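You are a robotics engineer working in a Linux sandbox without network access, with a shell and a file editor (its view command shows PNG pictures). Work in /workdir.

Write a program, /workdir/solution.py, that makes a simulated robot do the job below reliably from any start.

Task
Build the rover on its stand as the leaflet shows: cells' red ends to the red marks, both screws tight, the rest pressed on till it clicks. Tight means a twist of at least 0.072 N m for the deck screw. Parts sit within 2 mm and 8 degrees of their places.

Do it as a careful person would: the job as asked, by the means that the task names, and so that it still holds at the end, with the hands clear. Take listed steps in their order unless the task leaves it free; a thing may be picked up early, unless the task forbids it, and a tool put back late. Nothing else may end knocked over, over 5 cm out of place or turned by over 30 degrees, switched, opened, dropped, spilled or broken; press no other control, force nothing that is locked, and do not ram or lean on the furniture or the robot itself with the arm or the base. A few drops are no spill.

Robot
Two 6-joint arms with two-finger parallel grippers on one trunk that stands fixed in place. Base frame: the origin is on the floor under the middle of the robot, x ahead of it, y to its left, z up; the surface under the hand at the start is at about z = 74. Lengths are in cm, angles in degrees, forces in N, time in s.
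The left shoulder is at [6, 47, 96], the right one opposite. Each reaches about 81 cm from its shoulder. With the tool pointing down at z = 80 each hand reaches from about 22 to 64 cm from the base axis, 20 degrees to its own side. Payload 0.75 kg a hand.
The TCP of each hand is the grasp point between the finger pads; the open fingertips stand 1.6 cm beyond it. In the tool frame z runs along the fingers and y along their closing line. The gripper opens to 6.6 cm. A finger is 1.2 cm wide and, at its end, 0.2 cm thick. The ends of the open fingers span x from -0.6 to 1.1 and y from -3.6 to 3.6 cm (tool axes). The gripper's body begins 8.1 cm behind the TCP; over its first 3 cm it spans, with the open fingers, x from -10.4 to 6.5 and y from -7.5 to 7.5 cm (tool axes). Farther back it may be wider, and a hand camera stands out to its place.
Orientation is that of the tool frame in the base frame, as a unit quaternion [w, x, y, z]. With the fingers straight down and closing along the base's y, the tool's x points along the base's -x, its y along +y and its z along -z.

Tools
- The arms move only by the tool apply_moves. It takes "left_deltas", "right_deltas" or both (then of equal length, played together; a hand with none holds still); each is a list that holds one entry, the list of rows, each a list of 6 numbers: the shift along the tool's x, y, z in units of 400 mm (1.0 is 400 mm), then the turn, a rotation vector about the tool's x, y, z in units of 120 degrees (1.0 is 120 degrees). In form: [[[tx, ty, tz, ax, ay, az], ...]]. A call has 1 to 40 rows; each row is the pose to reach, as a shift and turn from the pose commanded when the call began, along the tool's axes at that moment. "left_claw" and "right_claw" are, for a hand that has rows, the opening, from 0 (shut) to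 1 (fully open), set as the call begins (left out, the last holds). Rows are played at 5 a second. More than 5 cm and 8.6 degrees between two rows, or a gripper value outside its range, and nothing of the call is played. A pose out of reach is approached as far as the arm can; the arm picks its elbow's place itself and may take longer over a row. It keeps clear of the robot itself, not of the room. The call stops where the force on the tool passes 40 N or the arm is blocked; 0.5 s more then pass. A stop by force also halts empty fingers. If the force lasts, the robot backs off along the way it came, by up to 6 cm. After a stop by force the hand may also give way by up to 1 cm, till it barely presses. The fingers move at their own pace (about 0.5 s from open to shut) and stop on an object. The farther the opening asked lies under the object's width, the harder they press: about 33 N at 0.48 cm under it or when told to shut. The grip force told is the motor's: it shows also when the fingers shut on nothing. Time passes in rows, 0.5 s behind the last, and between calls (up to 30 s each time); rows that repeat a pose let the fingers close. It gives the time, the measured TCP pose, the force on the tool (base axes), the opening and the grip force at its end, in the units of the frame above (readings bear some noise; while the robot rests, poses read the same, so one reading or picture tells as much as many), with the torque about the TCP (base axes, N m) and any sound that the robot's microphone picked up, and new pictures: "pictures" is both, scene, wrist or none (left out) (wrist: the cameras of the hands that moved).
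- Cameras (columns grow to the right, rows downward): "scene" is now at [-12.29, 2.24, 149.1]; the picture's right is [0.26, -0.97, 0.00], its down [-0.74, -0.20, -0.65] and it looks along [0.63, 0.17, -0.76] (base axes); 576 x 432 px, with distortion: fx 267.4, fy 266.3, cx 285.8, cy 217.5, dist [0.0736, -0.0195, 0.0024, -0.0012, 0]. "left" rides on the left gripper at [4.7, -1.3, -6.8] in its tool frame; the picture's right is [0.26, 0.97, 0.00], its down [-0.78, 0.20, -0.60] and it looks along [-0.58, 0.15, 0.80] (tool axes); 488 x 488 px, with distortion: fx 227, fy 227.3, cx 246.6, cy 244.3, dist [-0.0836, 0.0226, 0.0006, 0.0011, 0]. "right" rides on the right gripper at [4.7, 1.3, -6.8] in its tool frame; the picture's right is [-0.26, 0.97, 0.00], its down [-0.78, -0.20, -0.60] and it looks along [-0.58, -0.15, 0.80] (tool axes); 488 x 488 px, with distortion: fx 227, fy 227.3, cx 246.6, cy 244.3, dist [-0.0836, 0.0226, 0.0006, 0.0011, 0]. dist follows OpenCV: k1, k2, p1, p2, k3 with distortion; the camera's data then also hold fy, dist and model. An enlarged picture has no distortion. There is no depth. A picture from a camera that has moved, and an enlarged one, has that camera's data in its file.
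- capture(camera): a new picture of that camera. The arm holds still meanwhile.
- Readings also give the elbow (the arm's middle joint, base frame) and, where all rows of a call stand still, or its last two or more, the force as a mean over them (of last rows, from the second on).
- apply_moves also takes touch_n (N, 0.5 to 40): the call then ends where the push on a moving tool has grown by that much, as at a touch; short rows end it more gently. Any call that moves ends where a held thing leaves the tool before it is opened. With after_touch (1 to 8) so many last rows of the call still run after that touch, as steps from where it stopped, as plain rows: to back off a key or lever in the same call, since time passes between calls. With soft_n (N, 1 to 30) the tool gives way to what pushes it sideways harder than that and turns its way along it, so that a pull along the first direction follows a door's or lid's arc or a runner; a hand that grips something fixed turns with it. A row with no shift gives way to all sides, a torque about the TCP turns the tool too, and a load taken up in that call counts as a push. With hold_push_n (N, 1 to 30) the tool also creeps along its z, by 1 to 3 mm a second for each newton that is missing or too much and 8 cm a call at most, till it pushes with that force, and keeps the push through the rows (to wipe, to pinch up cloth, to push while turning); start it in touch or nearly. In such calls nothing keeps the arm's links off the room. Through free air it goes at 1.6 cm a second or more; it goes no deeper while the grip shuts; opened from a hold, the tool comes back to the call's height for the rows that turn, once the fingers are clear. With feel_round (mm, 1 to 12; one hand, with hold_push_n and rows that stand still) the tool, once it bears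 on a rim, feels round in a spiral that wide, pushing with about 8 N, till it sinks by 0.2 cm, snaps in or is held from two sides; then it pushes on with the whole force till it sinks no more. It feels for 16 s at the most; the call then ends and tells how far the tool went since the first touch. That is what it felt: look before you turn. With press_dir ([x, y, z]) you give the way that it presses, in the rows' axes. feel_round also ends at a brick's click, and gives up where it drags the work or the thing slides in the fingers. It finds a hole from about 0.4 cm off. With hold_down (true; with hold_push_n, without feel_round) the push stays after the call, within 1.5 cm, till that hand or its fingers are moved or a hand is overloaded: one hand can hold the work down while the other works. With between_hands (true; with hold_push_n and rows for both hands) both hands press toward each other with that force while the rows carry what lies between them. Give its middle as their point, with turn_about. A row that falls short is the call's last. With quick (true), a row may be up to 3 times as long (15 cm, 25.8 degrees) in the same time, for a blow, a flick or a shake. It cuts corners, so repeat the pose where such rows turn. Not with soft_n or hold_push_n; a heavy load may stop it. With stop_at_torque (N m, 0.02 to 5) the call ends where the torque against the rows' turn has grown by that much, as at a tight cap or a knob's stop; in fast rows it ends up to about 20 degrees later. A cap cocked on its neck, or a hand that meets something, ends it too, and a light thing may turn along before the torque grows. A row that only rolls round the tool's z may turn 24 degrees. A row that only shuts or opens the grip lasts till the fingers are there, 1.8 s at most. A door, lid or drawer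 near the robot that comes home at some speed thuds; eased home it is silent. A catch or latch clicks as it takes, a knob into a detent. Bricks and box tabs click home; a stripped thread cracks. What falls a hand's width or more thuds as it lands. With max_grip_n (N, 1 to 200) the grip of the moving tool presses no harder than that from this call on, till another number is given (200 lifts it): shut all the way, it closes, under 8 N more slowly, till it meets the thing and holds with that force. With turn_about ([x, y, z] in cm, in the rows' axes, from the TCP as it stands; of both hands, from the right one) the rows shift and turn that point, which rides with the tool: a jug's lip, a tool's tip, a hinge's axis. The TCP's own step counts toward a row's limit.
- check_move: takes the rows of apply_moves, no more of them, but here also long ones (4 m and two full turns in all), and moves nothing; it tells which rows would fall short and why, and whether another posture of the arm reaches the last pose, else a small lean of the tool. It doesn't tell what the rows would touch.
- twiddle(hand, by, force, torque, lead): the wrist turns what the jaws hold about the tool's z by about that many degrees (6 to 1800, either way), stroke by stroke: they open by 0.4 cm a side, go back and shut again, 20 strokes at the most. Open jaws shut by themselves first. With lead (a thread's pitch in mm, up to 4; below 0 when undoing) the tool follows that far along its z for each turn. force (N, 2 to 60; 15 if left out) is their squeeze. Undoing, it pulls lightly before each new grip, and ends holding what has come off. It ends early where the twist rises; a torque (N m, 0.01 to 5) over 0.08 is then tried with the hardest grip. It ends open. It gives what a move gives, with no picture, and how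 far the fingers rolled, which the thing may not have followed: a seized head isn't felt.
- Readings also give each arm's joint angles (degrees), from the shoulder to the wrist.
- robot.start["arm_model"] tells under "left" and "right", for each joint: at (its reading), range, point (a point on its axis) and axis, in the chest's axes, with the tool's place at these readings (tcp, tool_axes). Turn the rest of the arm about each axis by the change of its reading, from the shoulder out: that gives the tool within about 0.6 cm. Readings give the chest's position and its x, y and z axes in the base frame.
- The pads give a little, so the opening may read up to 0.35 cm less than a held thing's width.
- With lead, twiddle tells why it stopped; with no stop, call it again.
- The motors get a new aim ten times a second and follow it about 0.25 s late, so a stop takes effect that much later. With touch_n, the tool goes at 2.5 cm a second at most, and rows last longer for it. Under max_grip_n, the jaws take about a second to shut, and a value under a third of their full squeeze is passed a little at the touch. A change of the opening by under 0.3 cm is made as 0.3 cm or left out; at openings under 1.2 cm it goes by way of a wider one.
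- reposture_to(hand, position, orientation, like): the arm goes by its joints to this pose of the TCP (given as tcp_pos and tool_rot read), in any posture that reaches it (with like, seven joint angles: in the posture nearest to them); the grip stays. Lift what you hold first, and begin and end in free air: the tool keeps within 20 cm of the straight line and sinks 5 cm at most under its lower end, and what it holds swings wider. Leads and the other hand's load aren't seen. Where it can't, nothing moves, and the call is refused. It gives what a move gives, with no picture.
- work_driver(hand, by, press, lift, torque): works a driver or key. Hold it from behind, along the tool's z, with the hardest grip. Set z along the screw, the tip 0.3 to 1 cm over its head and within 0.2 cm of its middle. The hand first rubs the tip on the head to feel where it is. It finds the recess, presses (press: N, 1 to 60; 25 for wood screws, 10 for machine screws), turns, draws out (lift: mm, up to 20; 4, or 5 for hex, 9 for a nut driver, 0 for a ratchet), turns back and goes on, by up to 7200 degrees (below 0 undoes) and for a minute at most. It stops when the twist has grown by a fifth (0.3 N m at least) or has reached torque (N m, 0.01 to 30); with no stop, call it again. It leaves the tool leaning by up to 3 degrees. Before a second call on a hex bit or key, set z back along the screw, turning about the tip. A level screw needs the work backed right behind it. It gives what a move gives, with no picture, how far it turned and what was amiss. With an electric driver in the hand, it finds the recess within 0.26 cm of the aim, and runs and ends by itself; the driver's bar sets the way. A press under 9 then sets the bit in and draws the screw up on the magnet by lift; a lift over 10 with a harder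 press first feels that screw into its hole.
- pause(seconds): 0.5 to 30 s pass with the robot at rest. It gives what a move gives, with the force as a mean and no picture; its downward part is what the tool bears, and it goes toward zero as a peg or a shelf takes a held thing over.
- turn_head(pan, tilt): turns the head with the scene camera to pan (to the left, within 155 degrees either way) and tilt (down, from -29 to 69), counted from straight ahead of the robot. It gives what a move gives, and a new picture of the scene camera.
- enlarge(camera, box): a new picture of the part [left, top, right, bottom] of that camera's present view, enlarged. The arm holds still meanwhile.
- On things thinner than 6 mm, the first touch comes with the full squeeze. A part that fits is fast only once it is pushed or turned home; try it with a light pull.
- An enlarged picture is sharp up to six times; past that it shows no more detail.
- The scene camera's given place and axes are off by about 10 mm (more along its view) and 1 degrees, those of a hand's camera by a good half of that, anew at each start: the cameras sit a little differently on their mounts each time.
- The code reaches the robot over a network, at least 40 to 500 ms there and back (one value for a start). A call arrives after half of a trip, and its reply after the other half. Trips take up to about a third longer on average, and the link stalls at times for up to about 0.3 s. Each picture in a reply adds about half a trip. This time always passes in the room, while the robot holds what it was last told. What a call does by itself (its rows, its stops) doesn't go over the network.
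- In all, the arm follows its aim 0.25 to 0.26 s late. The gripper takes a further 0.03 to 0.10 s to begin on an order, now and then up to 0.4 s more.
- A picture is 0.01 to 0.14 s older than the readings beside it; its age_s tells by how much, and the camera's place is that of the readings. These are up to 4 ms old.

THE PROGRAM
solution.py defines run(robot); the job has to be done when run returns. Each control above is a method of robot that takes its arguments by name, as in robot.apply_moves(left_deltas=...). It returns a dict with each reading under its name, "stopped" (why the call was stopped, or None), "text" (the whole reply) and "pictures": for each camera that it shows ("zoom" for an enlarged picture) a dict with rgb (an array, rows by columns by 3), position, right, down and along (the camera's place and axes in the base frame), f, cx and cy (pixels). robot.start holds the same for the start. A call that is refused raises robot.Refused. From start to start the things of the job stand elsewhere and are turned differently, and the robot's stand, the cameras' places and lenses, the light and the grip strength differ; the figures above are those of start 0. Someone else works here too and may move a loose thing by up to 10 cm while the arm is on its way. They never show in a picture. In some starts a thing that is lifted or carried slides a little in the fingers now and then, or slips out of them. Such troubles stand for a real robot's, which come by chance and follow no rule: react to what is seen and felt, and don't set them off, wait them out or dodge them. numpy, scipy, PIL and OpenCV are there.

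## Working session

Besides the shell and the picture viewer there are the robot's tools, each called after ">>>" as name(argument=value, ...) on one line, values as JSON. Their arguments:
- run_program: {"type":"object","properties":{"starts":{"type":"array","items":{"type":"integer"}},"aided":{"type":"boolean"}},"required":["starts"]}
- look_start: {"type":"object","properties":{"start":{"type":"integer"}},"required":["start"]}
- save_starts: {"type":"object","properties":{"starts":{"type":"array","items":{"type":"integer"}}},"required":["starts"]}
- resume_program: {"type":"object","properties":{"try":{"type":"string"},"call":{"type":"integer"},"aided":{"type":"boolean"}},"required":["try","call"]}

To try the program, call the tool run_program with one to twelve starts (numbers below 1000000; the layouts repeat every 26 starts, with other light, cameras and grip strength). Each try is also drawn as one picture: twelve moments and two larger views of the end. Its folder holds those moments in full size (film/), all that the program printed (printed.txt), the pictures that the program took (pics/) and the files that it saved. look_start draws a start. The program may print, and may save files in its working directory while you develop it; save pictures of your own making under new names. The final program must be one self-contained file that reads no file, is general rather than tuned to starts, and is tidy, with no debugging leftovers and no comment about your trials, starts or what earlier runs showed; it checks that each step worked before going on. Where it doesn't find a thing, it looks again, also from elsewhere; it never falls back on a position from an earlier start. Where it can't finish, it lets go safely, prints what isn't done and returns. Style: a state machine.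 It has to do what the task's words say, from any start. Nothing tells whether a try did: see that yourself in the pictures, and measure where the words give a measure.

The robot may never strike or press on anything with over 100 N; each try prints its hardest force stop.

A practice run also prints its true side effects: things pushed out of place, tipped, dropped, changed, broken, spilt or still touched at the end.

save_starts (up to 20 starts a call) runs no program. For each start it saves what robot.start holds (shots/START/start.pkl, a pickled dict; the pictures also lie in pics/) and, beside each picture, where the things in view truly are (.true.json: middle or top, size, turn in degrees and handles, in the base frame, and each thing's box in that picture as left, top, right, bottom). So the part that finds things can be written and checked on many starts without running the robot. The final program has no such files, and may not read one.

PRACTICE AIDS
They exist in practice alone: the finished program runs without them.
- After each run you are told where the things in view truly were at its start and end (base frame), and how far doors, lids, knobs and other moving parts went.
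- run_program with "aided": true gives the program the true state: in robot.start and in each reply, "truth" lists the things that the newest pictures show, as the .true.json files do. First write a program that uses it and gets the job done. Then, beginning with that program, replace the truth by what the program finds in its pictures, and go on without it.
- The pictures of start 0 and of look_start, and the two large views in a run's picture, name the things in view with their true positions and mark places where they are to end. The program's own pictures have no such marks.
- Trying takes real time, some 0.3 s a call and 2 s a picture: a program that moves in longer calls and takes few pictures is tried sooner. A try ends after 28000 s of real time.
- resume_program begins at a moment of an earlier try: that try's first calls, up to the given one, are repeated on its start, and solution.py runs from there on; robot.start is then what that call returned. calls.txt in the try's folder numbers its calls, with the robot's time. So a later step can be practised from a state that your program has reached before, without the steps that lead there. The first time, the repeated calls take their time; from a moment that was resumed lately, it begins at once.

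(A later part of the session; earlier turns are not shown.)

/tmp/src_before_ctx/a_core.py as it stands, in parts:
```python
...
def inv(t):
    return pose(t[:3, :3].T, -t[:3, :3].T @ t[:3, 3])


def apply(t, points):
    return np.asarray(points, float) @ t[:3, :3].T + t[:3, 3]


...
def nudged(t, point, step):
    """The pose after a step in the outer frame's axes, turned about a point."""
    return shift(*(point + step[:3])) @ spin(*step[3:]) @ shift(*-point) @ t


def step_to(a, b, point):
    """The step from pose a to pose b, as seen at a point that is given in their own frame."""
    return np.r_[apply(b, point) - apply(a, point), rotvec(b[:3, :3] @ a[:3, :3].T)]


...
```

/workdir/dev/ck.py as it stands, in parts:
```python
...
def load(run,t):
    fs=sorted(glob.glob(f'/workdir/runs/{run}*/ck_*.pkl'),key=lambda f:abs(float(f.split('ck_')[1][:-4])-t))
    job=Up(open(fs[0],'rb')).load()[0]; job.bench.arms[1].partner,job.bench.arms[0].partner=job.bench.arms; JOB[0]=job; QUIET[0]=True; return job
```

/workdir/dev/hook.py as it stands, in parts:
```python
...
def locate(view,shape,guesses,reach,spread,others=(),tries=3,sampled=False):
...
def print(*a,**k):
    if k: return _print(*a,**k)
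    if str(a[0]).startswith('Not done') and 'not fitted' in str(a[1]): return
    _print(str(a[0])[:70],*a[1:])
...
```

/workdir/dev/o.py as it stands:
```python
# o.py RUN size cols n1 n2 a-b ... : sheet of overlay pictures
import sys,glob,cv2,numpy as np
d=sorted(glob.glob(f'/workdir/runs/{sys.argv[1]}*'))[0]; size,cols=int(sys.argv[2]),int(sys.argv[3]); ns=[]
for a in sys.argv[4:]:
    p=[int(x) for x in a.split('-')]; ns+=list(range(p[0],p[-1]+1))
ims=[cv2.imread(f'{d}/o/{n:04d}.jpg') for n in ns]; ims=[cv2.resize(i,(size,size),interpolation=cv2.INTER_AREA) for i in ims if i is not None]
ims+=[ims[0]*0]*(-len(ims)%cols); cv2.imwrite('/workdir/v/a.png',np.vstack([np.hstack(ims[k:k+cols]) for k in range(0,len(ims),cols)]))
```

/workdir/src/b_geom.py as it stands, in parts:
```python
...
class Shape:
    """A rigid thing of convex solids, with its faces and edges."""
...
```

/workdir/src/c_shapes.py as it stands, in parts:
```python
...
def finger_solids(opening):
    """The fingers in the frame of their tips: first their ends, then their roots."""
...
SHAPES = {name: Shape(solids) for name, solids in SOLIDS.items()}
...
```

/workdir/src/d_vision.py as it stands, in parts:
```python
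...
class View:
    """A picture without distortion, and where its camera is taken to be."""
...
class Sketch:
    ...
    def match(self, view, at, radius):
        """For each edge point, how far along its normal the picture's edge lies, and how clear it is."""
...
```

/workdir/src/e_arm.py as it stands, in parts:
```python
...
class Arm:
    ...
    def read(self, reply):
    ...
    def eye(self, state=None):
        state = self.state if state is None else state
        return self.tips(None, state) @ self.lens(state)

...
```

```bash
cd /workdir && python3 - <<'E'
import glob,re,pickle,numpy as np
np.set_printoptions(precision=2,suppress=True)
rows=[]
for run in sorted(glob.glob('runs/0[67]*_start*')):
    try: L=[l for l in open(run+'/notes.txt') if not l.startswith(('CK',' R',' P'))]
    except: continue
    for i,l in enumerate(L):
        m=re.match(r'pick t\d+ w\d+ \w+ (\w+) cost (\S+) direct (\w+) screw tilt (\d+)>(\d+) w(\S+) at (.*)',l)
        if m:
            j=i+1; t=[]
            while j<len(L) and L[j].startswith(' '): t.append(L[j].strip()); j+=1
            bad=[x for x in t if x.startswith('!!')]
            pics=[re.match(r'#(\d+) screw (\S+)',x) for x in t if x.endswith('s') and ' r0.5 ' in x]
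            if not pics: continue
            try: d=pickle.load(open(f'{run}/o/{int(pics[-1][1]):04d}.pkl','rb'))
            except Exception as e: continue
            tips=[p for k,p in d['others'] if k=='fingers'][0]
            head=(d['pose']@[0,0,.2,1])[:3]; eye=d['eye'][:3,3]
            head2=eye+(head-eye)*(74.44-eye[2])/(head[2]-eye[2])
            loc=lambda p:(np.linalg.inv(tips)@np.r_[p,1])[:3]
            rows.append((int(m[4]),run[5:],m[1],m[6],'OK ' if not bad else 'BAD',loc(head2),'fit z %.2f'%(head[2]-74.44),'axis',tips[:3,:3].T@d['pose'][:3,2],'up',tips[2,:3],pics[-1][2]))
for r in sorted(rows,key=lambda r:r[0]):
    if r[0]>12: print(*r)
for r in [r for r in rows if r[0]<=12][-8:]: print(*r)
E
grep -n "def finger_solids" -A12 src/*.py; sed -n 135,178p src/g_plan.py
```

```text
15 060_start22 right 0.9 OK  [-0.09 -0.07 -0.08] fit z 0.02 axis [-1.    0.   -0.01] up [-0.17 -0.19 -0.97] 0.75
18 061_start25 right 0.9 OK  [-0.07 -0.03 -0.1 ] fit z -0.11 axis [-0.98  0.   -0.2 ] up [-0.    0.32 -0.95] 0.81
20 060_start21 right 0.9 OK  [-0.1   0.   -0.26] fit z -0.28 axis [0.98 0.   0.18] up [ 0.34 -0.06 -0.94] 0.76
20 061_start47 right 0.9 OK  [ 0.11 -0.07 -0.24] fit z -0.22 axis [ 0.98 -0.    0.18] up [ 0.33 -0.06 -0.94] 0.77
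21 061_start43 right 0.9 OK  [-0.09  0.   -0.13] fit z 0.07 axis [ 0.84  0.   -0.54] up [-0.35 -0.07 -0.93] 0.86
21 067_start95 right 0.9 OK  [ 0.02 -0.03 -0.15] fit z -0.04 axis [-0.79  0.39 -0.47] up [ 0.35  0.06 -0.93] 0.77
21 073_start137 left 0.9 OK  [0.1  0.04 0.01] fit z 0.02 axis [ 0.92 -0.01 -0.38] up [-0.17 -0.32 -0.93] 0.88
21 073_start138 right 0.9 OK  [0.05 0.07 0.03] fit z -0.19 axis [-0.93  0.01 -0.36] up [ 0.16  0.32 -0.93] 0.64
23 060_start22 right 0.9 OK  [-0.04  0.   -0.08] fit z 0.37 axis [ 0.95 -0.26  0.14] up [ 0.34  0.19 -0.92] 0.52
23 061_start50 right 0.9 OK  [-0.05  0.   -0.09] fit z -0.16 axis [-0.85  0.01 -0.52] up [ 0.34 -0.19 -0.92] 0.65
23 066_start72 right None OK  [ 0.23 -0.29 -0.31] fit z 0.10 axis [ 0.8   0.17 -0.58] up [-0.4   0.03 -0.92] 0.81
23 066_start76 right 0.9 OK  [ 0.16 -0.08 -0.02] fit z -1.01 axis [-0.88 -0.   -0.48] up [ 0.34 -0.19 -0.92] 0.73
23 067_start74 right 0.9 OK  [ 0.03  0.08 -0.02] fit z -0.47 axis [ 0.97 -0.17  0.17] up [ 0.34  0.19 -0.92] 0.54
23 069_start118 right 0.9 OK  [-0.07 -0.01 -0.02] fit z -0.09 axis [-0.85 -0.2  -0.48] up [ 0.35 -0.19 -0.92] 0.69
29 073_start137 right None OK  [-0.28  0.11 -0.38] fit z -0.32 axis [ 0.26 -0.97 -0.01] up [ 0.5  -0.   -0.87] 0.80
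31 060_start22 right 0.9 OK  [ 0.12 -0.08 -0.05] fit z -0.03 axis [-0.72  0.01 -0.7 ] up [ 0.51  0.06 -0.86] 0.75
31 067_start56 right 0.9 OK  [-0.15  0.14 -0.3 ] fit z -0.01 axis [-0.76 -0.03 -0.65] up [ 0.51  0.06 -0.86] 0.78
31 067_start56 left 0.9 OK  [ 0.06  0.16 -0.09] fit z 0.00 axis [-0.71 -0.22 -0.67] up [ 0.5   0.06 -0.86] 0.77
31 067_start74 right 0.9 OK  [ 0.1  -0.01 -0.09] fit z -0.12 axis [-0.74 -0.   -0.67] up [ 0.51  0.06 -0.86] 0.77
31 067_start95 left 0.9 OK  [-0.   -0.09 -0.12] fit z -0.07 axis [-0.74 -0.04 -0.68] up [ 0.51  0.07 -0.86] 0.70
31 068_start82 right 0.9 OK  [ 0.04  0.03 -0.07] fit z -0.30 axis [-0.76  0.01 -0.65] up [ 0.51  0.07 -0.86] 0.75
31 068_start96 right 0.9 OK  [-0.28 -0.01 -0.26] fit z -0.25 axis [-0.76  0.21 -0.62] up [ 0.51  0.07 -0.86] 0.78
31 069_start105 right 0.9 OK  [ 0.08 -0.01 -0.13] fit z -0.25 axis [-0.75 -0.01 -0.67] up [ 0.51  0.06 -0.86] 0.81
31 072_start133 right 0.9 OK  [ 0.13 -0.18 -0.08] fit z -0.26 axis [-0.77 -0.01 -0.63] up [ 0.5   0.06 -0.86] 0.72
31 072_start133 right 0.9 OK  [ 0.03  0.1  -0.13] fit z -0.14 axis [-0.76 -0.   -0.66] up [ 0.51  0.06 -0.86] 0.86
31 073_start135 right 0.9 OK  [ 0.12  0.02 -0.06] fit z -0.43 axis [-0.75 -0.03 -0.66] up [ 0.5   0.06 -0.86] 0.68
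36 067_start64 right None BAD [ 0.34 -0.03 -0.4 ] fit z -0.09 axis [ 0.11 -0.94 -0.32] up [-0.59  0.   -0.8 ] 0.71
38 068_start90 right None OK  [ 0.29  0.01 -0.38] fit z -0.08 axis [ 0.09 -0.95 -0.31] up [-0.62 -0.   -0.79] 0.88
40 068_start90 right None OK  [ 0.36  0.05 -0.44] fit z -0.08 axis [-0.19 -0.98 -0.09] up [-0.65 -0.   -0.76] 0.87
41 067_start70 right 0.9 OK  [-0.2  -0.09 -0.17] fit z -0.07 axis [-0.6   0.21 -0.77] up [ 0.65  0.07 -0.76] 0.82
41 069_start104 right 0.9 OK  [ 0.1  -0.06 -0.02] fit z -0.04 axis [-0.62  0.01 -0.79] up [ 0.65  0.07 -0.76] 0.79
41 072_start130 right 0.9 OK  [ 0.08 -0.13  0.01] fit z -0.24 axis [-0.62 -0.02 -0.78] up [ 0.64  0.07 -0.76] 0.74
41 072_start133 right 0.9 OK  [ 0.06  0.01 -0.01] fit z -0.08 axis [-0.61  0.01 -0.79] up [ 0.65  0.06 -0.76] 0.80
41 072_start133 right 0.9 BAD [ 0.06 -0.04 -0.  ] fit z -0.09 axis [-0.62  0.03 -0.79] up [ 0.65  0.06 -0.76] 0.81
41 073_start136 right 0.9 OK  [-0.01  0.1  -0.07] fit z -0.08 axis [-0.61  0.   -0.79] up [ 0.65  0.06 -0.76] 0.73
41 073_start138 right 0.9 BAD [ 0.12 -0.    0.05] fit z -0.11 axis [-0.61  0.   -0.79] up [ 0.64  0.06 -0.76] 0.78
41 073_start138 right 0.9 BAD [0.08 0.07 0.03] fit z -0.11 axis [-0.62  0.01 -0.79] up [ 0.65  0.06 -0.76] 0.70
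42 067_start64 right None OK  [ 0.26  0.03 -0.33] fit z -0.05 axis [-0.25 -0.97 -0.04] up [-0.67  0.   -0.74] 0.65
44 060_start24 right None OK  [-0.9  -0.7   0.81] fit z 0.28 axis [ 0.35 -0.64 -0.68] up [-0.69  0.1  -0.72] 0.10
45 061_start50 right None BAD [ 0.07 -0.08 -0.09] fit z 0.06 axis [ 0.31 -0.75 -0.59] up [-0.71  0.04 -0.71] 0.62
47 066_start76 right None BAD [-1.24 -0.38  1.36] fit z 0.58 axis [ 0.33 -0.82 -0.47] up [-0.73  0.02 -0.68] 0.22
47 067_start102 right None BAD [ 0.33 -0.11 -0.41] fit z 0.02 axis [ 0.33 -0.67 -0.66] up [-0.74  0.01 -0.67] 0.75
50 068_start128 right None OK  [ 0.18 -0.15 -0.27] fit z 0.02 axis [ 0.43 -0.38 -0.82] up [-0.76 -0.   -0.65] 0.64
53 067_start102 right None OK  [ 0.27 -0.12 -0.33] fit z 0.03 axis [-0.35 -0.93  0.13] up [-0.8   0.01 -0.6 ] 0.69
11 072_start132 right 0.9 OK  [-0.41 -0.07 -0.2 ] fit z 0.03 axis [ 0.93 -0.   -0.38] up [-0.18 -0.06 -0.98] 0.71
4 072_start146 left 0.9 OK  [ 0.24  0.12 -0.39] fit z -0.07 axis [-0.98 -0.   -0.2 ] up [ 0.01  0.06 -1.  ] 0.75
11 072_start146 right 0.9 OK  [ 0.33  0.03 -0.22] fit z -0.08 axis [-0.93 -0.   -0.37] up [ 0.18  0.06 -0.98] 0.77
11 073_start135 right 0.9 OK  [-0.34 -0.01 -0.24] fit z -0.02 axis [ 0.92  0.   -0.39] up [-0.18 -0.07 -0.98] 0.85
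11 073_start136 right 0.9 OK  [-0.31 -0.13 -0.27] fit z 0.00 axis [ 0.92  0.   -0.38] up [-0.18 -0.06 -0.98] 0.82
10 073_start137 left 0.9 OK  [ 0.07  0.01 -0.29] fit z -0.19 axis [ 1.   -0.06 -0.05] up [ 0.17 -0.07 -0.98] 0.79
4 073_start137 left 0.9 OK  [-0.04 -0.03 -0.37] fit z -0.01 axis [ 0.98  0.   -0.22] up [-0.01 -0.06 -1.  ] 0.86
11 073_start137 right 0.9 OK  [ 0.16 -0.01 -0.25] fit z -0.11 axis [-0.98 -0.02 -0.19] up [ 0.   -0.19 -0.98] 0.74
src/c_shapes.py:148:def finger_solids(opening):
src/c_shapes.py-149-    """The fingers in the frame of their tips: first their ends, then their roots."""
src/c_shapes.py-150-    def section(back, grow=0.0):
src/c_shapes.py-151-        return [(x, opening / 2 + y, -back) for x in (-0.5 - 0.365 * back - grow, 0.5 + 0.195 * back + grow)
src/c_shapes.py-152-                for y in (0.103 * back, 0.143 + 0.448 * back + grow)]
src/c_shapes.py-153-
src/c_shapes.py-154-    root = solid(section(4.0, 0.05) + section(7.0, 0.2) + [(x, y, -9.7) for x, y, _ in section(5.5)], "black")
src/c_shapes.py-155-    return mirrored(solid(section(0) + section(4.2), "black", 30), 1), mirrored(root, 1)
src/c_shapes.py-156-
src/c_shapes.py-157-
src/c_shapes.py-158-SOLIDS = {"chassis": chassis_solids(), "motor": motor_solids(), "clip": clip_solids(), "cell": cell_solids(),
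src/c_shapes.py-159-          "bumper": bumper_solids(), "deck": deck_solids(),
src/c_shapes.py-160-          "screw": screw_solids("glitter"),
def shortfall(room, wanted, weight):
    return np.where(room < 0, np.inf, weight * ramp(1 - room / wanted) ** 2)


def hand_costs(arm, tips, openings, things, lead_in, gives=0.03, slack=0.0):
    """How awkward it is for an arm to work at poses (..., 4, 4) of its fingertips; infinite where it can't.

    The hand comes and goes on its usual way, and also on a lead-in, with the fingers closer by the slack."""
    shape, tips = tips.shape[:-2], tips.reshape(-1, 4, 4)
    openings, gives = (np.broadcast_to(values, shape).ravel() for values in (openings, gives))
    if len(tips) > 5000:
        halves = zip(*(np.array_split(values, 2) for values in (tips, openings, gives)))
        return np.concatenate([hand_costs(arm, t, wide, things, lead_in, give, slack) for t, wide, give in halves]).reshape(shape)
    costs = np.full(len(tips), np.inf)
    lowest = over_table(tips, openings) + gives
    body = (tips[:, 2, :3] @ HAND_SPHERES[:, :3].T - HAND_SPHERES[:, 3]).min(1) + tips[:, 2, 3] - TABLE_TOP
    live = np.nonzero((lowest > 0) & (body > 0))[0]
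    ways = [way_in(tips[live]), np.broadcast_to(lead_in, (len(live), 3))]
    joints = arm.solve(np.array([tips[live]] + [backed(tips[live], way) for way in ways]))
    margin = joint_margin(joints).min(0)
    found = (shortfall(margin, 12, 3) + shortfall(margin, 4, 8) + shortfall(lowest[live], 0.2, 1.5)
             + shortfall(body[live] - 0.4, 1.7, 4) + 0.6 * (1 + tips[live, 2, 2])
             + 4 * ramp((0.8 - tips[live, 2, :3] @ unit(arm.mount[:3, 3])) / 0.5) ** 2)
    if things:
        some = np.nonzero(found < np.inf)[0]
        room = np.inf
        for way, closer in zip(ways, (0, slack)):
            centres, radii = arm.spheres(joints[0, some], openings[live[some]] - closer, False)
            for share in (0, 0.2, 0.5, 1):
                room = np.minimum(room, gaps(things, centres - way[some, None] * share, radii))
        found[some] += (shortfall(room[:, radii == 0].min(1) + gives[live[some]], 0.4, 5)
                        + shortfall(room[:, radii > 0].min(1) - 0.2, 1.9, 7))
    costs[live] = found
    return costs.reshape(shape)


def easiest(arms, tips, openings, penalties, things, lead_in=-2.5 * EZ, more=lambda tips: 0):
    """Of many poses of the fingertips the least awkward one for any of some arms, as cost, arm and index.

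    Things and more costs are taken into account only for those that come into question."""
    best, (openings, penalties) = (np.inf, None, None), np.broadcast_arrays(openings, penalties, tips[:, 0, 0])[:2]
    for arm in arms:
        costs = hand_costs(arm, tips, openings, (), lead_in) + penalties
        for some in np.array_split(np.argsort(costs), len(costs) // 300 + 1):
```

```bash
cd /workdir && grep -v "CK call" runs/073_start136/notes.txt | awk '/^return_driver/&&!s{s=1} s{print}' | awk '/^pick/{exit} {print}' > /tmp/rd.txt; wc -l /tmp/rd.txt; head -50 /tmp/rd.txt | cut -c1-130; echo ...; tail -42 /tmp/rd.txt | cut -c1-130; grep -n "^class Shift" -A62 src/g_plan.py
```

```text
480 /tmp/rd.txt
return_driver t1402 w898 controller
   #220 driver 0.86 sh1.00 [ 0.02  0.01 -0.13 -0.01  0.56  0.23] n7 r1.0 0.1s
   #221 bit 0.89 sh0.46 [ 0.09  0.05 -0.08  0.6  -0.94 -0.26] n7 r2.5 0.1s
   #222 driver 0.84 sh1.00 [ 0.16  0.06  0.12  0.97 -7.57  0.27] n7 r1.0 0.1s
   #223 bit -1.00 sh0.00 [0. 0. 0. 0. 0. 0.] n7 r2.5 0.0s
   #224 bit 0.08 sh0.59 [-1.88  2.79  0.18 13.14  9.31 -1.  ] n25 r2.5 0.1s
   #225 holder 0.81 sh0.57 [ 0.51  0.05  0.    0.28 -0.06  0.96] n1 r1.0 0.1s
   #226 driver 0.81 sh1.00 [ 0.1  -0.09 -0.1  -1.34 -4.65  0.49] n7 r1.0 0.1s
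   #227 bit 0.12 sh0.64 [-2.02  2.94  0.26 13.65 10.46 -0.96] n7 r2.5 0.1s
   #228 bit -1.00 sh0.00 [0. 0. 0. 0. 0. 0.] n25 r2.5 0.1s
   #229 holder 0.70 sh0.50 [-0.02  0.04 -0.12  0.87 -0.03  0.02] n1 r1.0 0.1s
 R aim [0 0 0]: m [ -6   3 673] 0.1 F [ 0 -1  1] g 4.14 33.0 click #229
 R 5.92: m [-11   6 601] 0.2 F [1 2 1] g 4.14 33.4 click #229
 R 5.17: m [-24  27 592] 0.8 F [0 2 7] g 4.14 33.4 click #229
   #230 driver 0.76 sh1.00 [ 0.08 -0.02 -0.08 -0.99 -4.82 -0.11] n7 r1.0 0.1s
   #231 driver 0.86 sh1.00 [-0.19  0.06  0.2   2.71  6.67  0.19] n25 r1.0 0.2s
   #232 bit 0.10 sh0.81 [-2.57 -0.34  0.52 -0.94 12.51  0.87] n7 r2.5 0.1s
   #233 bit 0.10 sh0.81 [-2.57 -0.34  0.52 -0.94 12.51  0.87] n25 r2.5 0.1s
   #234 holder 0.65 sh0.42 [-0.08 -0.09 -0.01  0.28  1.46 -0.14] n1 r1.0 0.1s
 R aim [0 0 0]: m [-11   9 674] 0.5 F [ 4  6 -5] g 4.14 32.8 click #234
 R 5.92: m [  2  13 624] 0.5 F [1 2 4] g 4.14 33.1 click #234
   #235 driver 0.83 sh1.00 [ 0.15 -0.07 -0.05 -1.65 -6.53  0.14] n7 r1.0 0.1s
   #236 bit -1.00 sh0.00 [0. 0. 0. 0. 0. 0.] n7 r2.4 0.1s
   #237 bit 0.12 sh0.80 [-1.84  2.69  0.19 11.78  9.26 -0.59] n25 r2.4 0.2s
   #238 holder 0.79 sh0.58 [ 0.21  0.25 -0.52 -0.19  0.    0.05] n1 r1.0 0.1s
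 R aim [15 15  0]: m [ 11  15 669] 0.2 F [-5 -7 -2] g 4.14 33.6 click #238
 R 5.92: m [  9  24 620] 0.4 F [0 2 4] g 4.14 32.6 click #238
   #239 driver 0.82 sh1.00 [ 0.06 -0.01  0.13 -0.5  -4.75  0.18] n7 r0.9 0.1s
   #240 bit 0.14 sh0.83 [-1.7   2.62  0.27 11.57  8.75 -0.87] n7 r2.4 0.1s
   #241 bit 0.14 sh0.84 [-1.78  2.64  0.27 11.65  9.16 -0.85] n25 r2.4 0.1s
   #242 holder 0.78 sh0.47 [ 0.02 -0.1  -0.03  1.41 -0.32 -0.01] n1 r1.0 0.1s
 R aim [-20 -25   0]: m [-24 -19 671] 0.4 F [-4 -6 -2] g 4.14 33.3 click #242
 R 5.92: m [-14 -20 626] 0.3 F [-2 -1  5] g 4.14 32.7 click #242
   #243 driver 0.84 sh1.00 [ 0.01 -0.01  0.11 -0.55 -1.93 -0.17] n7 r0.9 0.1s
   #244 bit 0.15 sh0.59 [-2.03  2.74  0.39 12.9  10.55 -1.81] n7 r2.4 0.1s
   #245 bit 0.15 sh0.69 [-1.98  2.71  0.42 12.8  10.86 -1.2 ] n25 r2.4 0.1s
   #246 holder 0.53 sh0.50 [-0.15 -0.11 -0.28 -3.1   2.72 -0.1 ] n1 r1.0 0.1s
 R aim [-30  30   0]: m [-33  31 664] 0.1 F [ 6  8 -7] g 4.14 33.1 click #246
 R 5.92: m [-41  43 631] 0.5 F [0 1 5] g 4.14 32.7 click #246
   #247 driver 0.83 sh1.00 [ 0.01  0.06  0.1   1.56 -0.79 -0.08] n7 r0.9 0.1s
   #248 bit 0.14 sh0.67 [-2.09  2.58  0.49 12.11 11.28 -1.33] n7 r2.4 0.1s
   #249 bit 0.15 sh0.64 [-1.31  0.16  0.12  1.34  6.36 -0.12] n25 r2.4 0.2s
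   #250 holder 0.78 sh0.44 [ 0.18  0.06  0.01 -0.07 -0.48  0.09] n1 r1.0 0.1s
 R aim [ 35 -25   0]: m [ 38 -31 662] 0.3 F [0 2 1] g 4.14 32.8 click #250
 R 5.92: m [ 28  -5 640] 0.8 F [0 0 6] g 4.14 32.8 click #250
   #251 driver 0.84 sh1.00 [-0.05  0.03  0.11  1.8   1.44  0.35] n7 r0.9 0.1s
   #252 bit 0.17 sh0.60 [-2.07  2.52  0.48 11.86 10.86 -2.14] n7 r2.4 0.1s
   #253 bit 0.18 sh0.64 [-2.12  2.53  0.51 11.95 11.4  -1.6 ] n25 r2.4 0.1s
   #254 holder 0.81 sh0.37 [-0.08 -0.01 -0.04  0.31  1.02  0.26] n1 r1.0 0.1s
 R aim [25 45  0]: m [ 27  39 667] 0.3 F [ 5  7 -7] g 4.14 33.2 click #254
...
   #511 bit 0.02 sh0.78 [-0.01 -0.09 -0.27 -1.38 -3.08 -0.17] n7 r2.4 0.1s
   #512 bit 0.02 sh0.78 [-0.01 -0.09 -0.27 -1.38 -3.08 -0.17] n25 r2.4 0.2s
   #513 holder 0.91 sh0.49 [ 0.19  0.03  0.04  0.6  -0.38  0.1 ] n1 r1.0 0.1s
 R aim [0 0 0]: m [  9   4 672] 0.2 F [-6 -8 -1] g 4.14 33.3 click #513
 R 5.92: m [ -8  30 668] 1.2 F [-2 -1  8] g 4.14 32.7 click #513
   #514 driver 0.81 sh1.00 [ 0.21 -0.05 -0.1  -1.75 -6.91 -0.3 ] n7 r0.9 0.1s
   #515 bit -0.01 sh0.52 [-0.01 -0.    0.08  0.84  1.5   0.39] n7 r2.4 0.1s
   #516 bit -0.01 sh0.52 [-0.01 -0.    0.08  0.84  1.5   0.39] n25 r2.4 0.1s
   #517 holder 0.82 sh0.58 [-0.03 -0.04  0.1   0.04 -0.25 -0.  ] n1 r1.0 0.1s
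 R aim [0 0 0]: m [  2   4 663] 0.1 F [ 0 -1  1] g 4.14 32.7 click #517
 R 5.92: m [ -2  31 638] 0.9 F [2 0 4] g 4.14 32.6 click #517
   #518 driver 0.86 sh1.00 [ 0.12 -0.    0.08 -0.02 -6.33  0.37] n7 r0.9 0.1s
   #519 bit -1.00 sh0.00 [0. 0. 0. 0. 0. 0.] n7 r2.4 0.0s
   #520 bit 0.07 sh0.76 [-1.64  3.03  0.3  14.09  8.6  -0.61] n25 r2.4 0.1s
   #521 holder 0.77 sh0.57 [-0.    0.11 -0.32 -1.45  0.14 -0.01] n1 r1.0 0.1s
 R aim [15 15  0]: m [ 26   9 665] 0.4 F [ 6  8 -8] g 4.14 32.6 click #521
 R 5.92: m [  5  37 639] 0.7 F [2 1 4] g 4.14 32.8 click #521
   #522 driver 0.85 sh1.00 [ 0.09 -0.01 -0.01  0.03 -4.79  0.12] n7 r0.9 0.1s
   #523 bit -1.00 sh0.00 [0. 0. 0. 0. 0. 0.] n7 r2.4 0.0s
   #524 bit -1.00 sh0.00 [0. 0. 0. 0. 0. 0.] n25 r2.4 0.0s
   #525 holder 0.76 sh0.43 [-0.   -0.08 -0.02  0.23 -0.17  0.05] n1 r1.0 0.1s
 R aim [-20 -25   0]: m [-16 -23 664] 0.3 F [ -1   1 -10] g 4.14 33.1 click #525
 R 5.92: m [-15 -10 615] 0.5 F [0 0 4] g 4.14 33.1 click #525
 R 5.17: m [-71  25 617] 1.9 F [2 1 9] g 4.14 32.7 click #525
   #526 driver 0.82 sh1.00 [ 0.12 -0.04 -0.16 -1.73 -6.32 -0.03] n7 r0.9 0.1s
   #527 bit -1.00 sh0.00 [0. 0. 0. 0. 0. 0.] n7 r2.4 0.1s
   #528 bit -1.00 sh0.00 [0. 0. 0. 0. 0. 0.] n25 r2.4 0.1s
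   #529 holder 0.79 sh0.44 [-0.09 -0.06  0.33  1.14  1.06  0.2 ] n1 r1.0 0.1s
 R aim [-30  30   0]: m [-29  31 669] 0.3 F [ 7  6 -7] g 4.14 33.0 click #529
 R 5.92: m [-29  30 602] 0.2 F [1 0 3] g 4.14 32.8 click #529
 R 5.17: m [-52  61 600] 1.4 F [-2  0  8] g 4.14 33.4 click #529
   #530 driver 0.16 sh0.60 [-0.68 -0.06 -0.44 -1.7  -2.64  0.57] n7 r0.9 0.1s
   #531 driver 0.86 sh1.00 [-0.18  0.07  0.17  2.93  8.1   0.05] n25 r0.9 0.2s
   #532 bit 0.15 sh0.71 [-1.51  2.86  0.82 13.73  9.65 -3.03] n7 r2.4 0.1s
   #533 bit 0.76 sh0.89 [-1.32  0.31  0.35  2.2   8.12  1.43] n25 r2.4 0.2s
   #534 holder 0.85 sh0.27 [0.01 0.11 0.   0.25 0.98 0.04] n1 r1.0 0.0s
 R aim [ 35 -25   0]: m [ 38 -20 670] 0.2 F [ 5  7 -8] g 4.14 33.4 click #534
 R 5.92: m [ 19 -20 600] 0.7 F [0 1 0] g 4.14 32.9 click #534
 R 5.17: m [ 19 -17 527] 0.8 F [1 4 1] g 4.14 32.7 click #534
 R 0: m [29 -6 35] 0.6 F [0 0 8] g 4.14 33.2 click #534
   #535 driver 0.90 sh0.83 [-0.22 -0.26  0.04  0.31 -1.09 -0.57] n1 r1.0 0.1s
choose t2282 w1389 controller
353:class Shift:
354-    """A plan to pinch a part anyhow and put it down at a free place, where it is easier to get at."""
355-
356-    def __init__(self, bench, part, holder=None):
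357-        self.part, self.width, self.direct = part, None, False
358-        if holder:
359-            self.cost, self.arm, tips, self.opening = 0, holder, holder.tips(), holder.opening + PICK_SLACK
360-            part.pose = tips @ holder.held()
361-        else:
362-            self.cost, self.arm, tips, self.opening = self.pinch(bench, part, bench.things())
363-        places, others = free_places(bench, part, 9), bench.things([part])
364-        if self.cost == np.inf or not places:
365-            self.cost = np.inf
366-            return
367-        self.pick = self.grasp = inv(part.pose) @ tips
368-        to_plumb = Rotation.align_vectors([-EZ], [tips[:3, 2]])[0].as_rotvec(degrees=True)
369-        for share in (0, 0.33, 0.67, 1):
370-            tipped = spin(*share * to_plumb) @ part.pose
371-            points = apply(tipped, part.shape.hull)
372-            foot = np.r_[points.mean(0)[:2], min(points[:, 2].min(), over_table(tipped @ self.grasp, self.opening) + TABLE_TOP)]
373-            goals = np.array([shift(*place) @ spin(0, 0, yaw) @ shift(*-foot) @ tipped
374-                              for place in places for yaw in range(0, 360, 10)])
375-            room = np.array([gaps(others, apply(t, part.shape.hull)).min() for t in goals])
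376-            cost, _, best = easiest([self.arm], goals @ self.grasp, self.opening, shortfall(room - 0.5, 2.5, 4), others)
377-            if cost < np.inf:
378-                self.goal = goals[best]
379-                return
380-        self.cost = np.inf
381-
382-    @staticmethod
383-    def pinch(bench, part, things):
384-        """The least awkward of many pinches on the middles of a part's pieces, as cost, arm, pose and opening."""
385-        random, sizes = bench.random, np.diff(part.shape.bounds, axis=1)[:, 0]
386-        middles = np.vstack([(part.shape.bounds.mean(1) + share * sizes * np.eye(3)[sizes.argmax(1)])[sizes.min(1) > 0.3]
387-                             for share in (0, 0, -0.25, 0.25)])[:1 if part.kind == "screw" else None]
388-        neighbours = [other for other in bench.loose if other is not part and other in things]
389-        deep, wide = (0.48, 0.22) if part.kind == "screw" else (0.45, 0.45) if part.kind in ROUND else (0.3, 0.3)
390-        low, high = np.array([(-180, 115, -35, -0.3, 0.1, 1.3), (360, 180, 35, 0.3, 0.55, FULL_OPENING)])
391-
392-        def poses(choices):
393-            """Each choice holds three angles, two depths of the bite, the opening, a half turn and a piece."""
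394-            tips = np.tile(np.eye(4), (len(choices), 1, 1))
395-            tips[:, :3, :3] = Rotation.from_euler("ZYZ", choices[:, :3] + choices[:, 6:7] * EZ, degrees=True).as_matrix()
396-            tips[:, :3, 3] = apply(part.pose, choices[:, 7:]) + (tips[:, :3, [0, 2]] @ choices[:, 3:5, None])[..., 0]
397-            return tips
398-
399-        def best_of(arm, choices):
400-            tips = poses(choices)
401-            across = abs(tips[:, :3, 1] @ part.pose[:3, :3])
402-            if part.kind in ROUND:
403-                across = np.c_[across @ ROUND[part.kind], np.linalg.norm(across * (1 - ROUND[part.kind]), axis=1)]
404-            bite = np.minimum(choices[:, 4] / deep, (0.55 - abs(choices[:, 3])) / wide)
405-            jaws = tips[:, :3, 3] + np.linspace(-0.5, 0.5, 7)[:, None, None] * choices[:, 5:6] * tips[:, :3, 1]
406-            sights = part.centre + np.arange(2, 9.0)[:, None, None] * unit((tips @ arm.mount)[:, :3, 3] - part.centre)
407-            penalties = (8 * (1 - across.max(1)) + 8 * tips[:, 2, 1] ** 2 + 0.5 * (choices[:, 5] - 2)
408-                         + (30 if part.kind in ROUND else 7) * ramp(1 - bite) ** 2
409-                         + 16 * (0.5 - gaps(neighbours, jaws, most=0.5).min(0))
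410-                         + 8 * np.minimum(0.7 - gaps(neighbours, sights, most=0.7).min(0), 0.7)
411-                         + 0.3 * np.linalg.norm(choices[:, 7:] - part.shape.centre, axis=1))
412-            cost, _, best = easiest([arm], tips, choices[:, 5], penalties, things,
413-                                    more=lambda some: slipperiness(part, some) * (part.kind != "screw"))
414-            return cost, choices[best or 0]
415-
```

```bash
cd /workdir && python3 dev/o.py 073_start136 330 6 220 221 222 223 224 225 226 227 231 232 531 533
```

```text
(no output)
```

View /workdir/v/a.png

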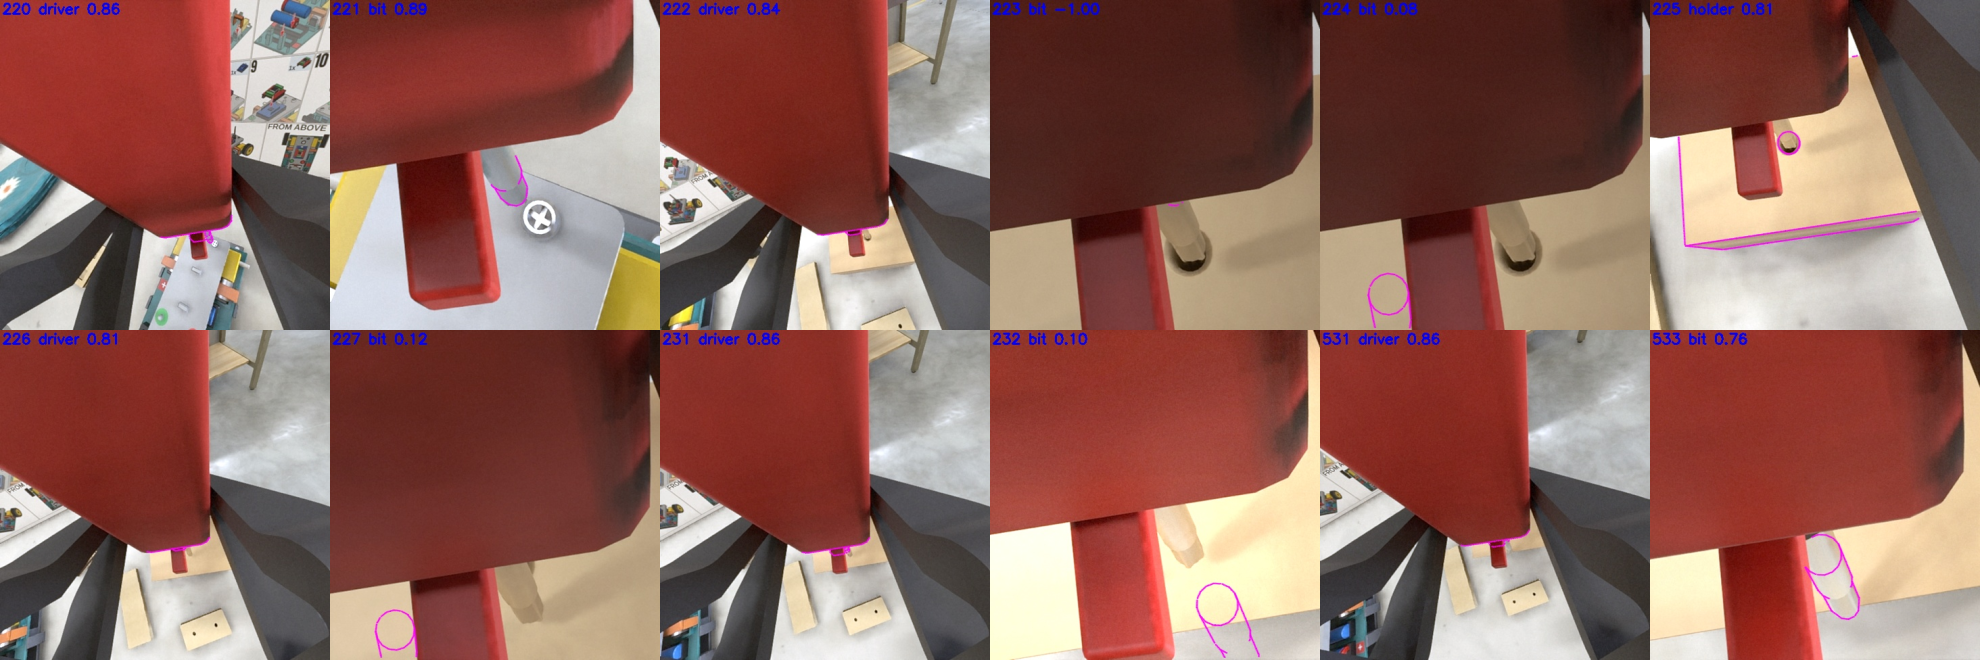

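```bash
cd /workdir && grep -n "def carry" -A14 src/e_arm.py; grep -n "def held" -A6 src/e_arm.py;  grep -n "def learn" -A16 src/e_arm.py; grep -n "DOUBTS" src/e_arm.py src/f_bench.py | head; grep -n "LOOKS" src/*.py | cut -c1-170; python3 - <<'E'
import glob,re,collections
c=collections.Counter(); big=[]
for run in sorted(glob.glob('runs/06[4-9]_start*')+glob.glob('runs/07*_start*')):
    st=None; L=open(run+'/notes.txt').read().split('\n'); n=0
    for i,l in enumerate(L):
        if l and l[0]!=' ' and not l.startswith('CK'): st=l.split()[0]
        if st in('drive','return_driver') and re.match(r'   #\d+ driver .* n7',l):
            j=i+1
            while ' driver ' in L[j]: j+=1
            sc=[]
            while ' bit ' in L[j]: sc.append(float(L[j].split()[2])); j+=1
            if sc:
                c[st,max(sc)>=.7]+=run[-3:]!='136'
                n+= st=='return_driver'
    big.append((run[5:],n))
print(c); print([b for b in big if b[1]>4])
E
```

```text
118:    def carry(self, load, seat=np.eye(4), doubts=np.zeros(6)):
119-        """Notes what the fingers hold, where, and how well that is known."""
120-        self.load, self.seat = load, seat
121-        self.state[GRIP] = self.doubt[GRIP] = self.doubt[:, GRIP] = 0
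122-        self.doubt[GRIP, GRIP] = np.square(doubts)
123-
124-    def base(self, state):
125-        return nudged(np.eye(4), SHOULDER[self.hand], state[BASE])
126-
127-    def tips(self, joints=None, state=None):
128-        joints, state = self.joints if joints is None else joints, self.state if state is None else state
129-        return self.base(state) @ forward(self.hand, joints + state[ZEROS]) @ TIPS @ exp6(state[LOCAL])
130-
131-    def solve(self, tips):
132-        """The joints for poses of the fingertips; NaN out of reach."""
142:    def held(self, state=None):
143-        """The pose of the load in the frame of the fingertips."""
144-        return nudged(self.seat, np.zeros(3), (self.state if state is None else state)[GRIP])
145-
146-    def spread(self, predict, point):
147-        slopes = rates(predict, self.state, point)
148-        return slopes @ self.doubt @ slopes.T
150:    def learn(self, predict, seen, information, point, floor=(0.01, 0.1)):
151-        """Takes in that a pose, which depends on the state, was seen."""
152-        slopes = rates(predict, self.state, point)
153-        noise = np.linalg.inv(information + 1e-4 * np.eye(6)) + np.diag(np.repeat(floor, 3) ** 2)
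154-        gain = np.linalg.solve(slopes @ self.doubt @ slopes.T + noise, slopes @ self.doubt).T
155-        self.state = self.state + gain @ step_to(predict(self.state), seen, point)
156-        self.doubt = self.doubt - gain @ slopes @ self.doubt
157-
158-    def touches(self, predict, point, way, short):
159-        """Takes in that a point of a pose has met something, though it seemed to be short of it along a way."""
160-        seen = predict(self.state)
161-        information = np.zeros((6, 6))
162-        information[:3, :3] = np.outer(way, way) / 0.04 ** 2
163-        self.learn(predict, shift(*way * short) @ seen, information, point)
164-
165-    def fingers(self):
166-        """The fingers as (shape, pose) pairs."""
src/e_arm.py:50:DOUBTS = np.array([(1.3, 1.3, 0.3, 0.3, 0.3, 0.8), (0.7, 0.4, 0.4, 3.5, 1.5, 2.2), (0.45, 0.45, 0.8, 0.5, 0.6, 0.6),
src/e_arm.py:83:        self.state, self.doubt = np.zeros(DOUBTS.size), np.diag(DOUBTS.ravel() ** 2)
src/e_arm.py:110:        self.doubt = self.doubt * np.outer(fade, fade) + np.diag(DOUBTS.ravel() ** 2 * (1 - fade ** 2))
src/f_bench.py:78:GRIP_DOUBTS, WATCH_DOUBTS, SLID_DOUBTS = np.array([(0.15, 0.04, 0.15, 1.5, 4, 1.5), (0.25, 0.1, 0.25, 2, 6, 2),
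src/c_shapes.py:183:LOOKS = {"motor": ("yellow", [-EZ, EZ], [-EX, EY]), "clip": ("orange", [EY], [-EZ, EZ, EX]), "cell": ("sky", [-EZ], []),
src/c_shapes.py:190:               for kind, (_, usual, rare) in LOOKS.items()}
src/d_vision.py:410:    for place in seeds(view, LOOKS[kind][0], patch_size(shape), height, others, allowed, count):
src/f_bench.py:209:        for place in seeds(view, LOOKS[kind][0], patch_size(shape), TABLE_TOP, others, self.allowed, 3, True):
Counter({('drive', True): 57, ('return_driver', False): 45, ('drive', False): 29, ('return_driver', True): 14})
[('070_start104', 5), ('073_start136', 80)]
```

```bash
cd /workdir && cat > dev/t_drv.py <<'E'
import sys,glob,re,pickle,numpy as np,cv2
S={}
exec(''.join(open(f).read() for f in sorted(glob.glob('/workdir/src/*.py'))),S); globals().update(S)
np.set_printoptions(precision=2,suppress=True)
rng=np.random.default_rng(0)
for run in sys.argv[1:]:
    st=None;k=0
    for line in open(run+'/notes.txt'):
        if line[0]!=' ' and not line.startswith('CK'): st=line.split()[0]
        m=re.match(r'   #(\d+) driver (\S+) sh(\S+) (\[.*\]) n7',line)
        if not m or st!='return_driver' or k>=2: continue
        k+=1
        d=pickle.load(open(f'{run}/o/{int(m[1]):04d}.pkl','rb'))
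        view=View(cv2.imdecode(d['jpg'],1).astype(np.float32)/255*1.5,d['focal'],d['centre'],d['eye'])
        fp=[p for k_,p in d['others'] if k_=='fingers']
        o=[(SHAPES[k_],p) for k_,p in d['others'] if k_ in SHAPES]+[(Shape(s),fp[0]) for s in finger_solids(4.14)]
        sh=SHAPES['driver']; e=d['guesses'][0]; sp=d['spread']*0.06+np.diag([0.03]*3+[0.3]*3)
        g=[nudged(e,apply(e,sh.centre),s) for s in [np.zeros(6),*rng.multivariate_normal(np.zeros(6),sp,6)]]
        f=locate(view,sh,g,0.7,sp,o,3,True)
        print(run[5:],m[1],m[2],'tip moved',(d['pose']-e)[:3,3],'| tight',f and round(f.score,2),f and (f.pose-e)[:3,3],f and step_to(e,f.pose,sh.centre)[3:])
E
python3 dev/t_drv.py runs/073_start13[5-7] runs/072_* runs/069_start1{05,18,20} runs/068_* runs/070_*
```

```text
073_start135 237 0.92 tip moved [0.15 0.21 0.13] | tight 0.91 [0.15 0.25 0.1 ] [ 1.44 -0.84 -0.44]
073_start135 240 0.85 tip moved [1.16 0.37 0.11] | tight 0.63 [0.76 0.19 0.11] [ 0.82 -3.08 -0.16]
073_start136 220 0.86 tip moved [-0.09  0.01 -0.12] | tight 0.87 [-0.06  0.02 -0.12] [0.05 0.41 0.18]
073_start136 222 0.84 tip moved [1.61 0.25 0.16] | tight 0.83 [ 0.04 -0.01 -0.06] [ 0.01 -0.11  0.06]
073_start137 227 0.82 tip moved [0.04 0.01 0.2 ] | tight 0.82 [0.18 0.06 0.06] [ 0.24 -0.79 -0.27]
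073_start137 230 0.80 tip moved [ 0.15 -0.14 -0.2 ] | tight 0.8 [ 0.16 -0.14 -0.16] [-0.48 -0.48 -0.42]
072_start130 221 0.83 tip moved [-0.    0.01  0.05] | tight 0.86 [-0.   -0.01  0.06] [-0.08  0.09  0.14]
072_start130 223 0.80 tip moved [-0.01  0.01 -0.04] | tight 0.78 [-0.03 -0.01  0.02] [-0.07  0.17 -0.74]
072_start132 327 0.76 tip moved [-0.01 -0.02 -0.01] | tight 0.76 [-0.01 -0.03  0.  ] [-0.22  0.07  0.16]
072_start132 330 0.71 tip moved [-0.03  0.12  0.02] | tight 0.71 [-0.03  0.1   0.03] [0.39 0.08 0.09]
072_start133 213 0.91 tip moved [0.08 0.05 0.1 ] | tight 0.89 [0.08 0.05 0.1 ] [ 0.25 -0.39 -0.18]
072_start133 215 0.86 tip moved [-0.05  0.    0.04] | tight 0.86 [-0.05 -0.    0.04] [-0.01  0.26  0.03]
072_start146 219 0.89 tip moved [-0.   -0.11  0.01] | tight 0.88 [-0.12  0.1   0.  ] [ 0.46  0.43 -0.2 ]
072_start146 222 0.90 tip moved [ 0.05  0.   -0.01] | tight 0.89 [ 0.04  0.   -0.  ] [ 0.   -0.17 -0.18]
069_start105 212 0.94 tip moved [ 0.   -0.04  0.09] | tight 0.93 [-0.   -0.04  0.1 ] [-0.22  0.01  0.1 ]
069_start105 214 0.90 tip moved [-0. -0. -0.] | tight 0.89 [ 0.   -0.01 -0.  ] [-0.03  0.   -0.13]
069_start118 244 0.82 tip moved [ 0.29  0.15 -0.03] | tight 0.82 [0.29 0.2  0.03] [ 0.93 -1.32 -0.02]
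069_start118 246 0.88 tip moved [-0.    0.    0.05] | tight 0.87 [-0.    0.    0.04] [ 0.01  0.02 -0.01]
069_start120 198 0.86 tip moved [ 0.06 -0.02  0.11] | tight 0.88 [ 0.06 -0.01  0.11] [-0.01 -0.25  0.36]
069_start120 200 0.86 tip moved [-0.04 -0.03  0.04] | tight 0.86 [-0.03 -0.03  0.03] [-0.12  0.19 -0.  ]
068_start128 275 0.90 tip moved [0.   0.01 0.1 ] | tight 0.91 [0.  0.  0.1] [ 0.04 -0.04 -0.08]
068_start128 277 0.85 tip moved [-0.01  0.    0.01] | tight 0.86 [-0.01  0.    0.01] [ 0.03  0.01 -0.08]
068_start82 271 0.85 tip moved [ 0.22  0.15 -0.01] | tight 0.86 [0.2  0.14 0.  ] [ 0.63 -0.91 -0.05]
068_start82 274 0.84 tip moved [ 0.28  0.01 -0.39] | tight 0.84 [ 0.26 -0.   -0.36] [ 0.01 -1.11 -0.46]
068_start90 288 0.92 tip moved [0.03 0.01 0.01] | tight 0.92 [ 0.03  0.01 -0.05] [ 0.03 -0.1  -0.01]
068_start90 290 0.91 tip moved [-0.01 -0.01  0.1 ] | tight 0.87 [-0.02 -0.02  0.1 ] [-0.04  0.06 -0.43]
068_start96 215 0.90 tip moved [-0.    0.04  0.15] | tight 0.9 [0.   0.04 0.18] [ 0.21  0.06 -0.3 ]
068_start96 217 0.90 tip moved [ 0.01 -0.01 -0.07] | tight 0.9 [-0.02 -0.    0.03] [ 0.06  0.11 -0.42]
070_start104 63 0.94 tip moved [ 0.03  0.09 -0.02] | tight 0.95 [0.02 0.08 0.01] [ 0.28 -0.04 -0.07]
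070_start104 65 0.90 tip moved [0.02 0.02 0.03] | tight 0.9 [0.01 0.01 0.03] [ 0.06 -0.03 -0.11]
```

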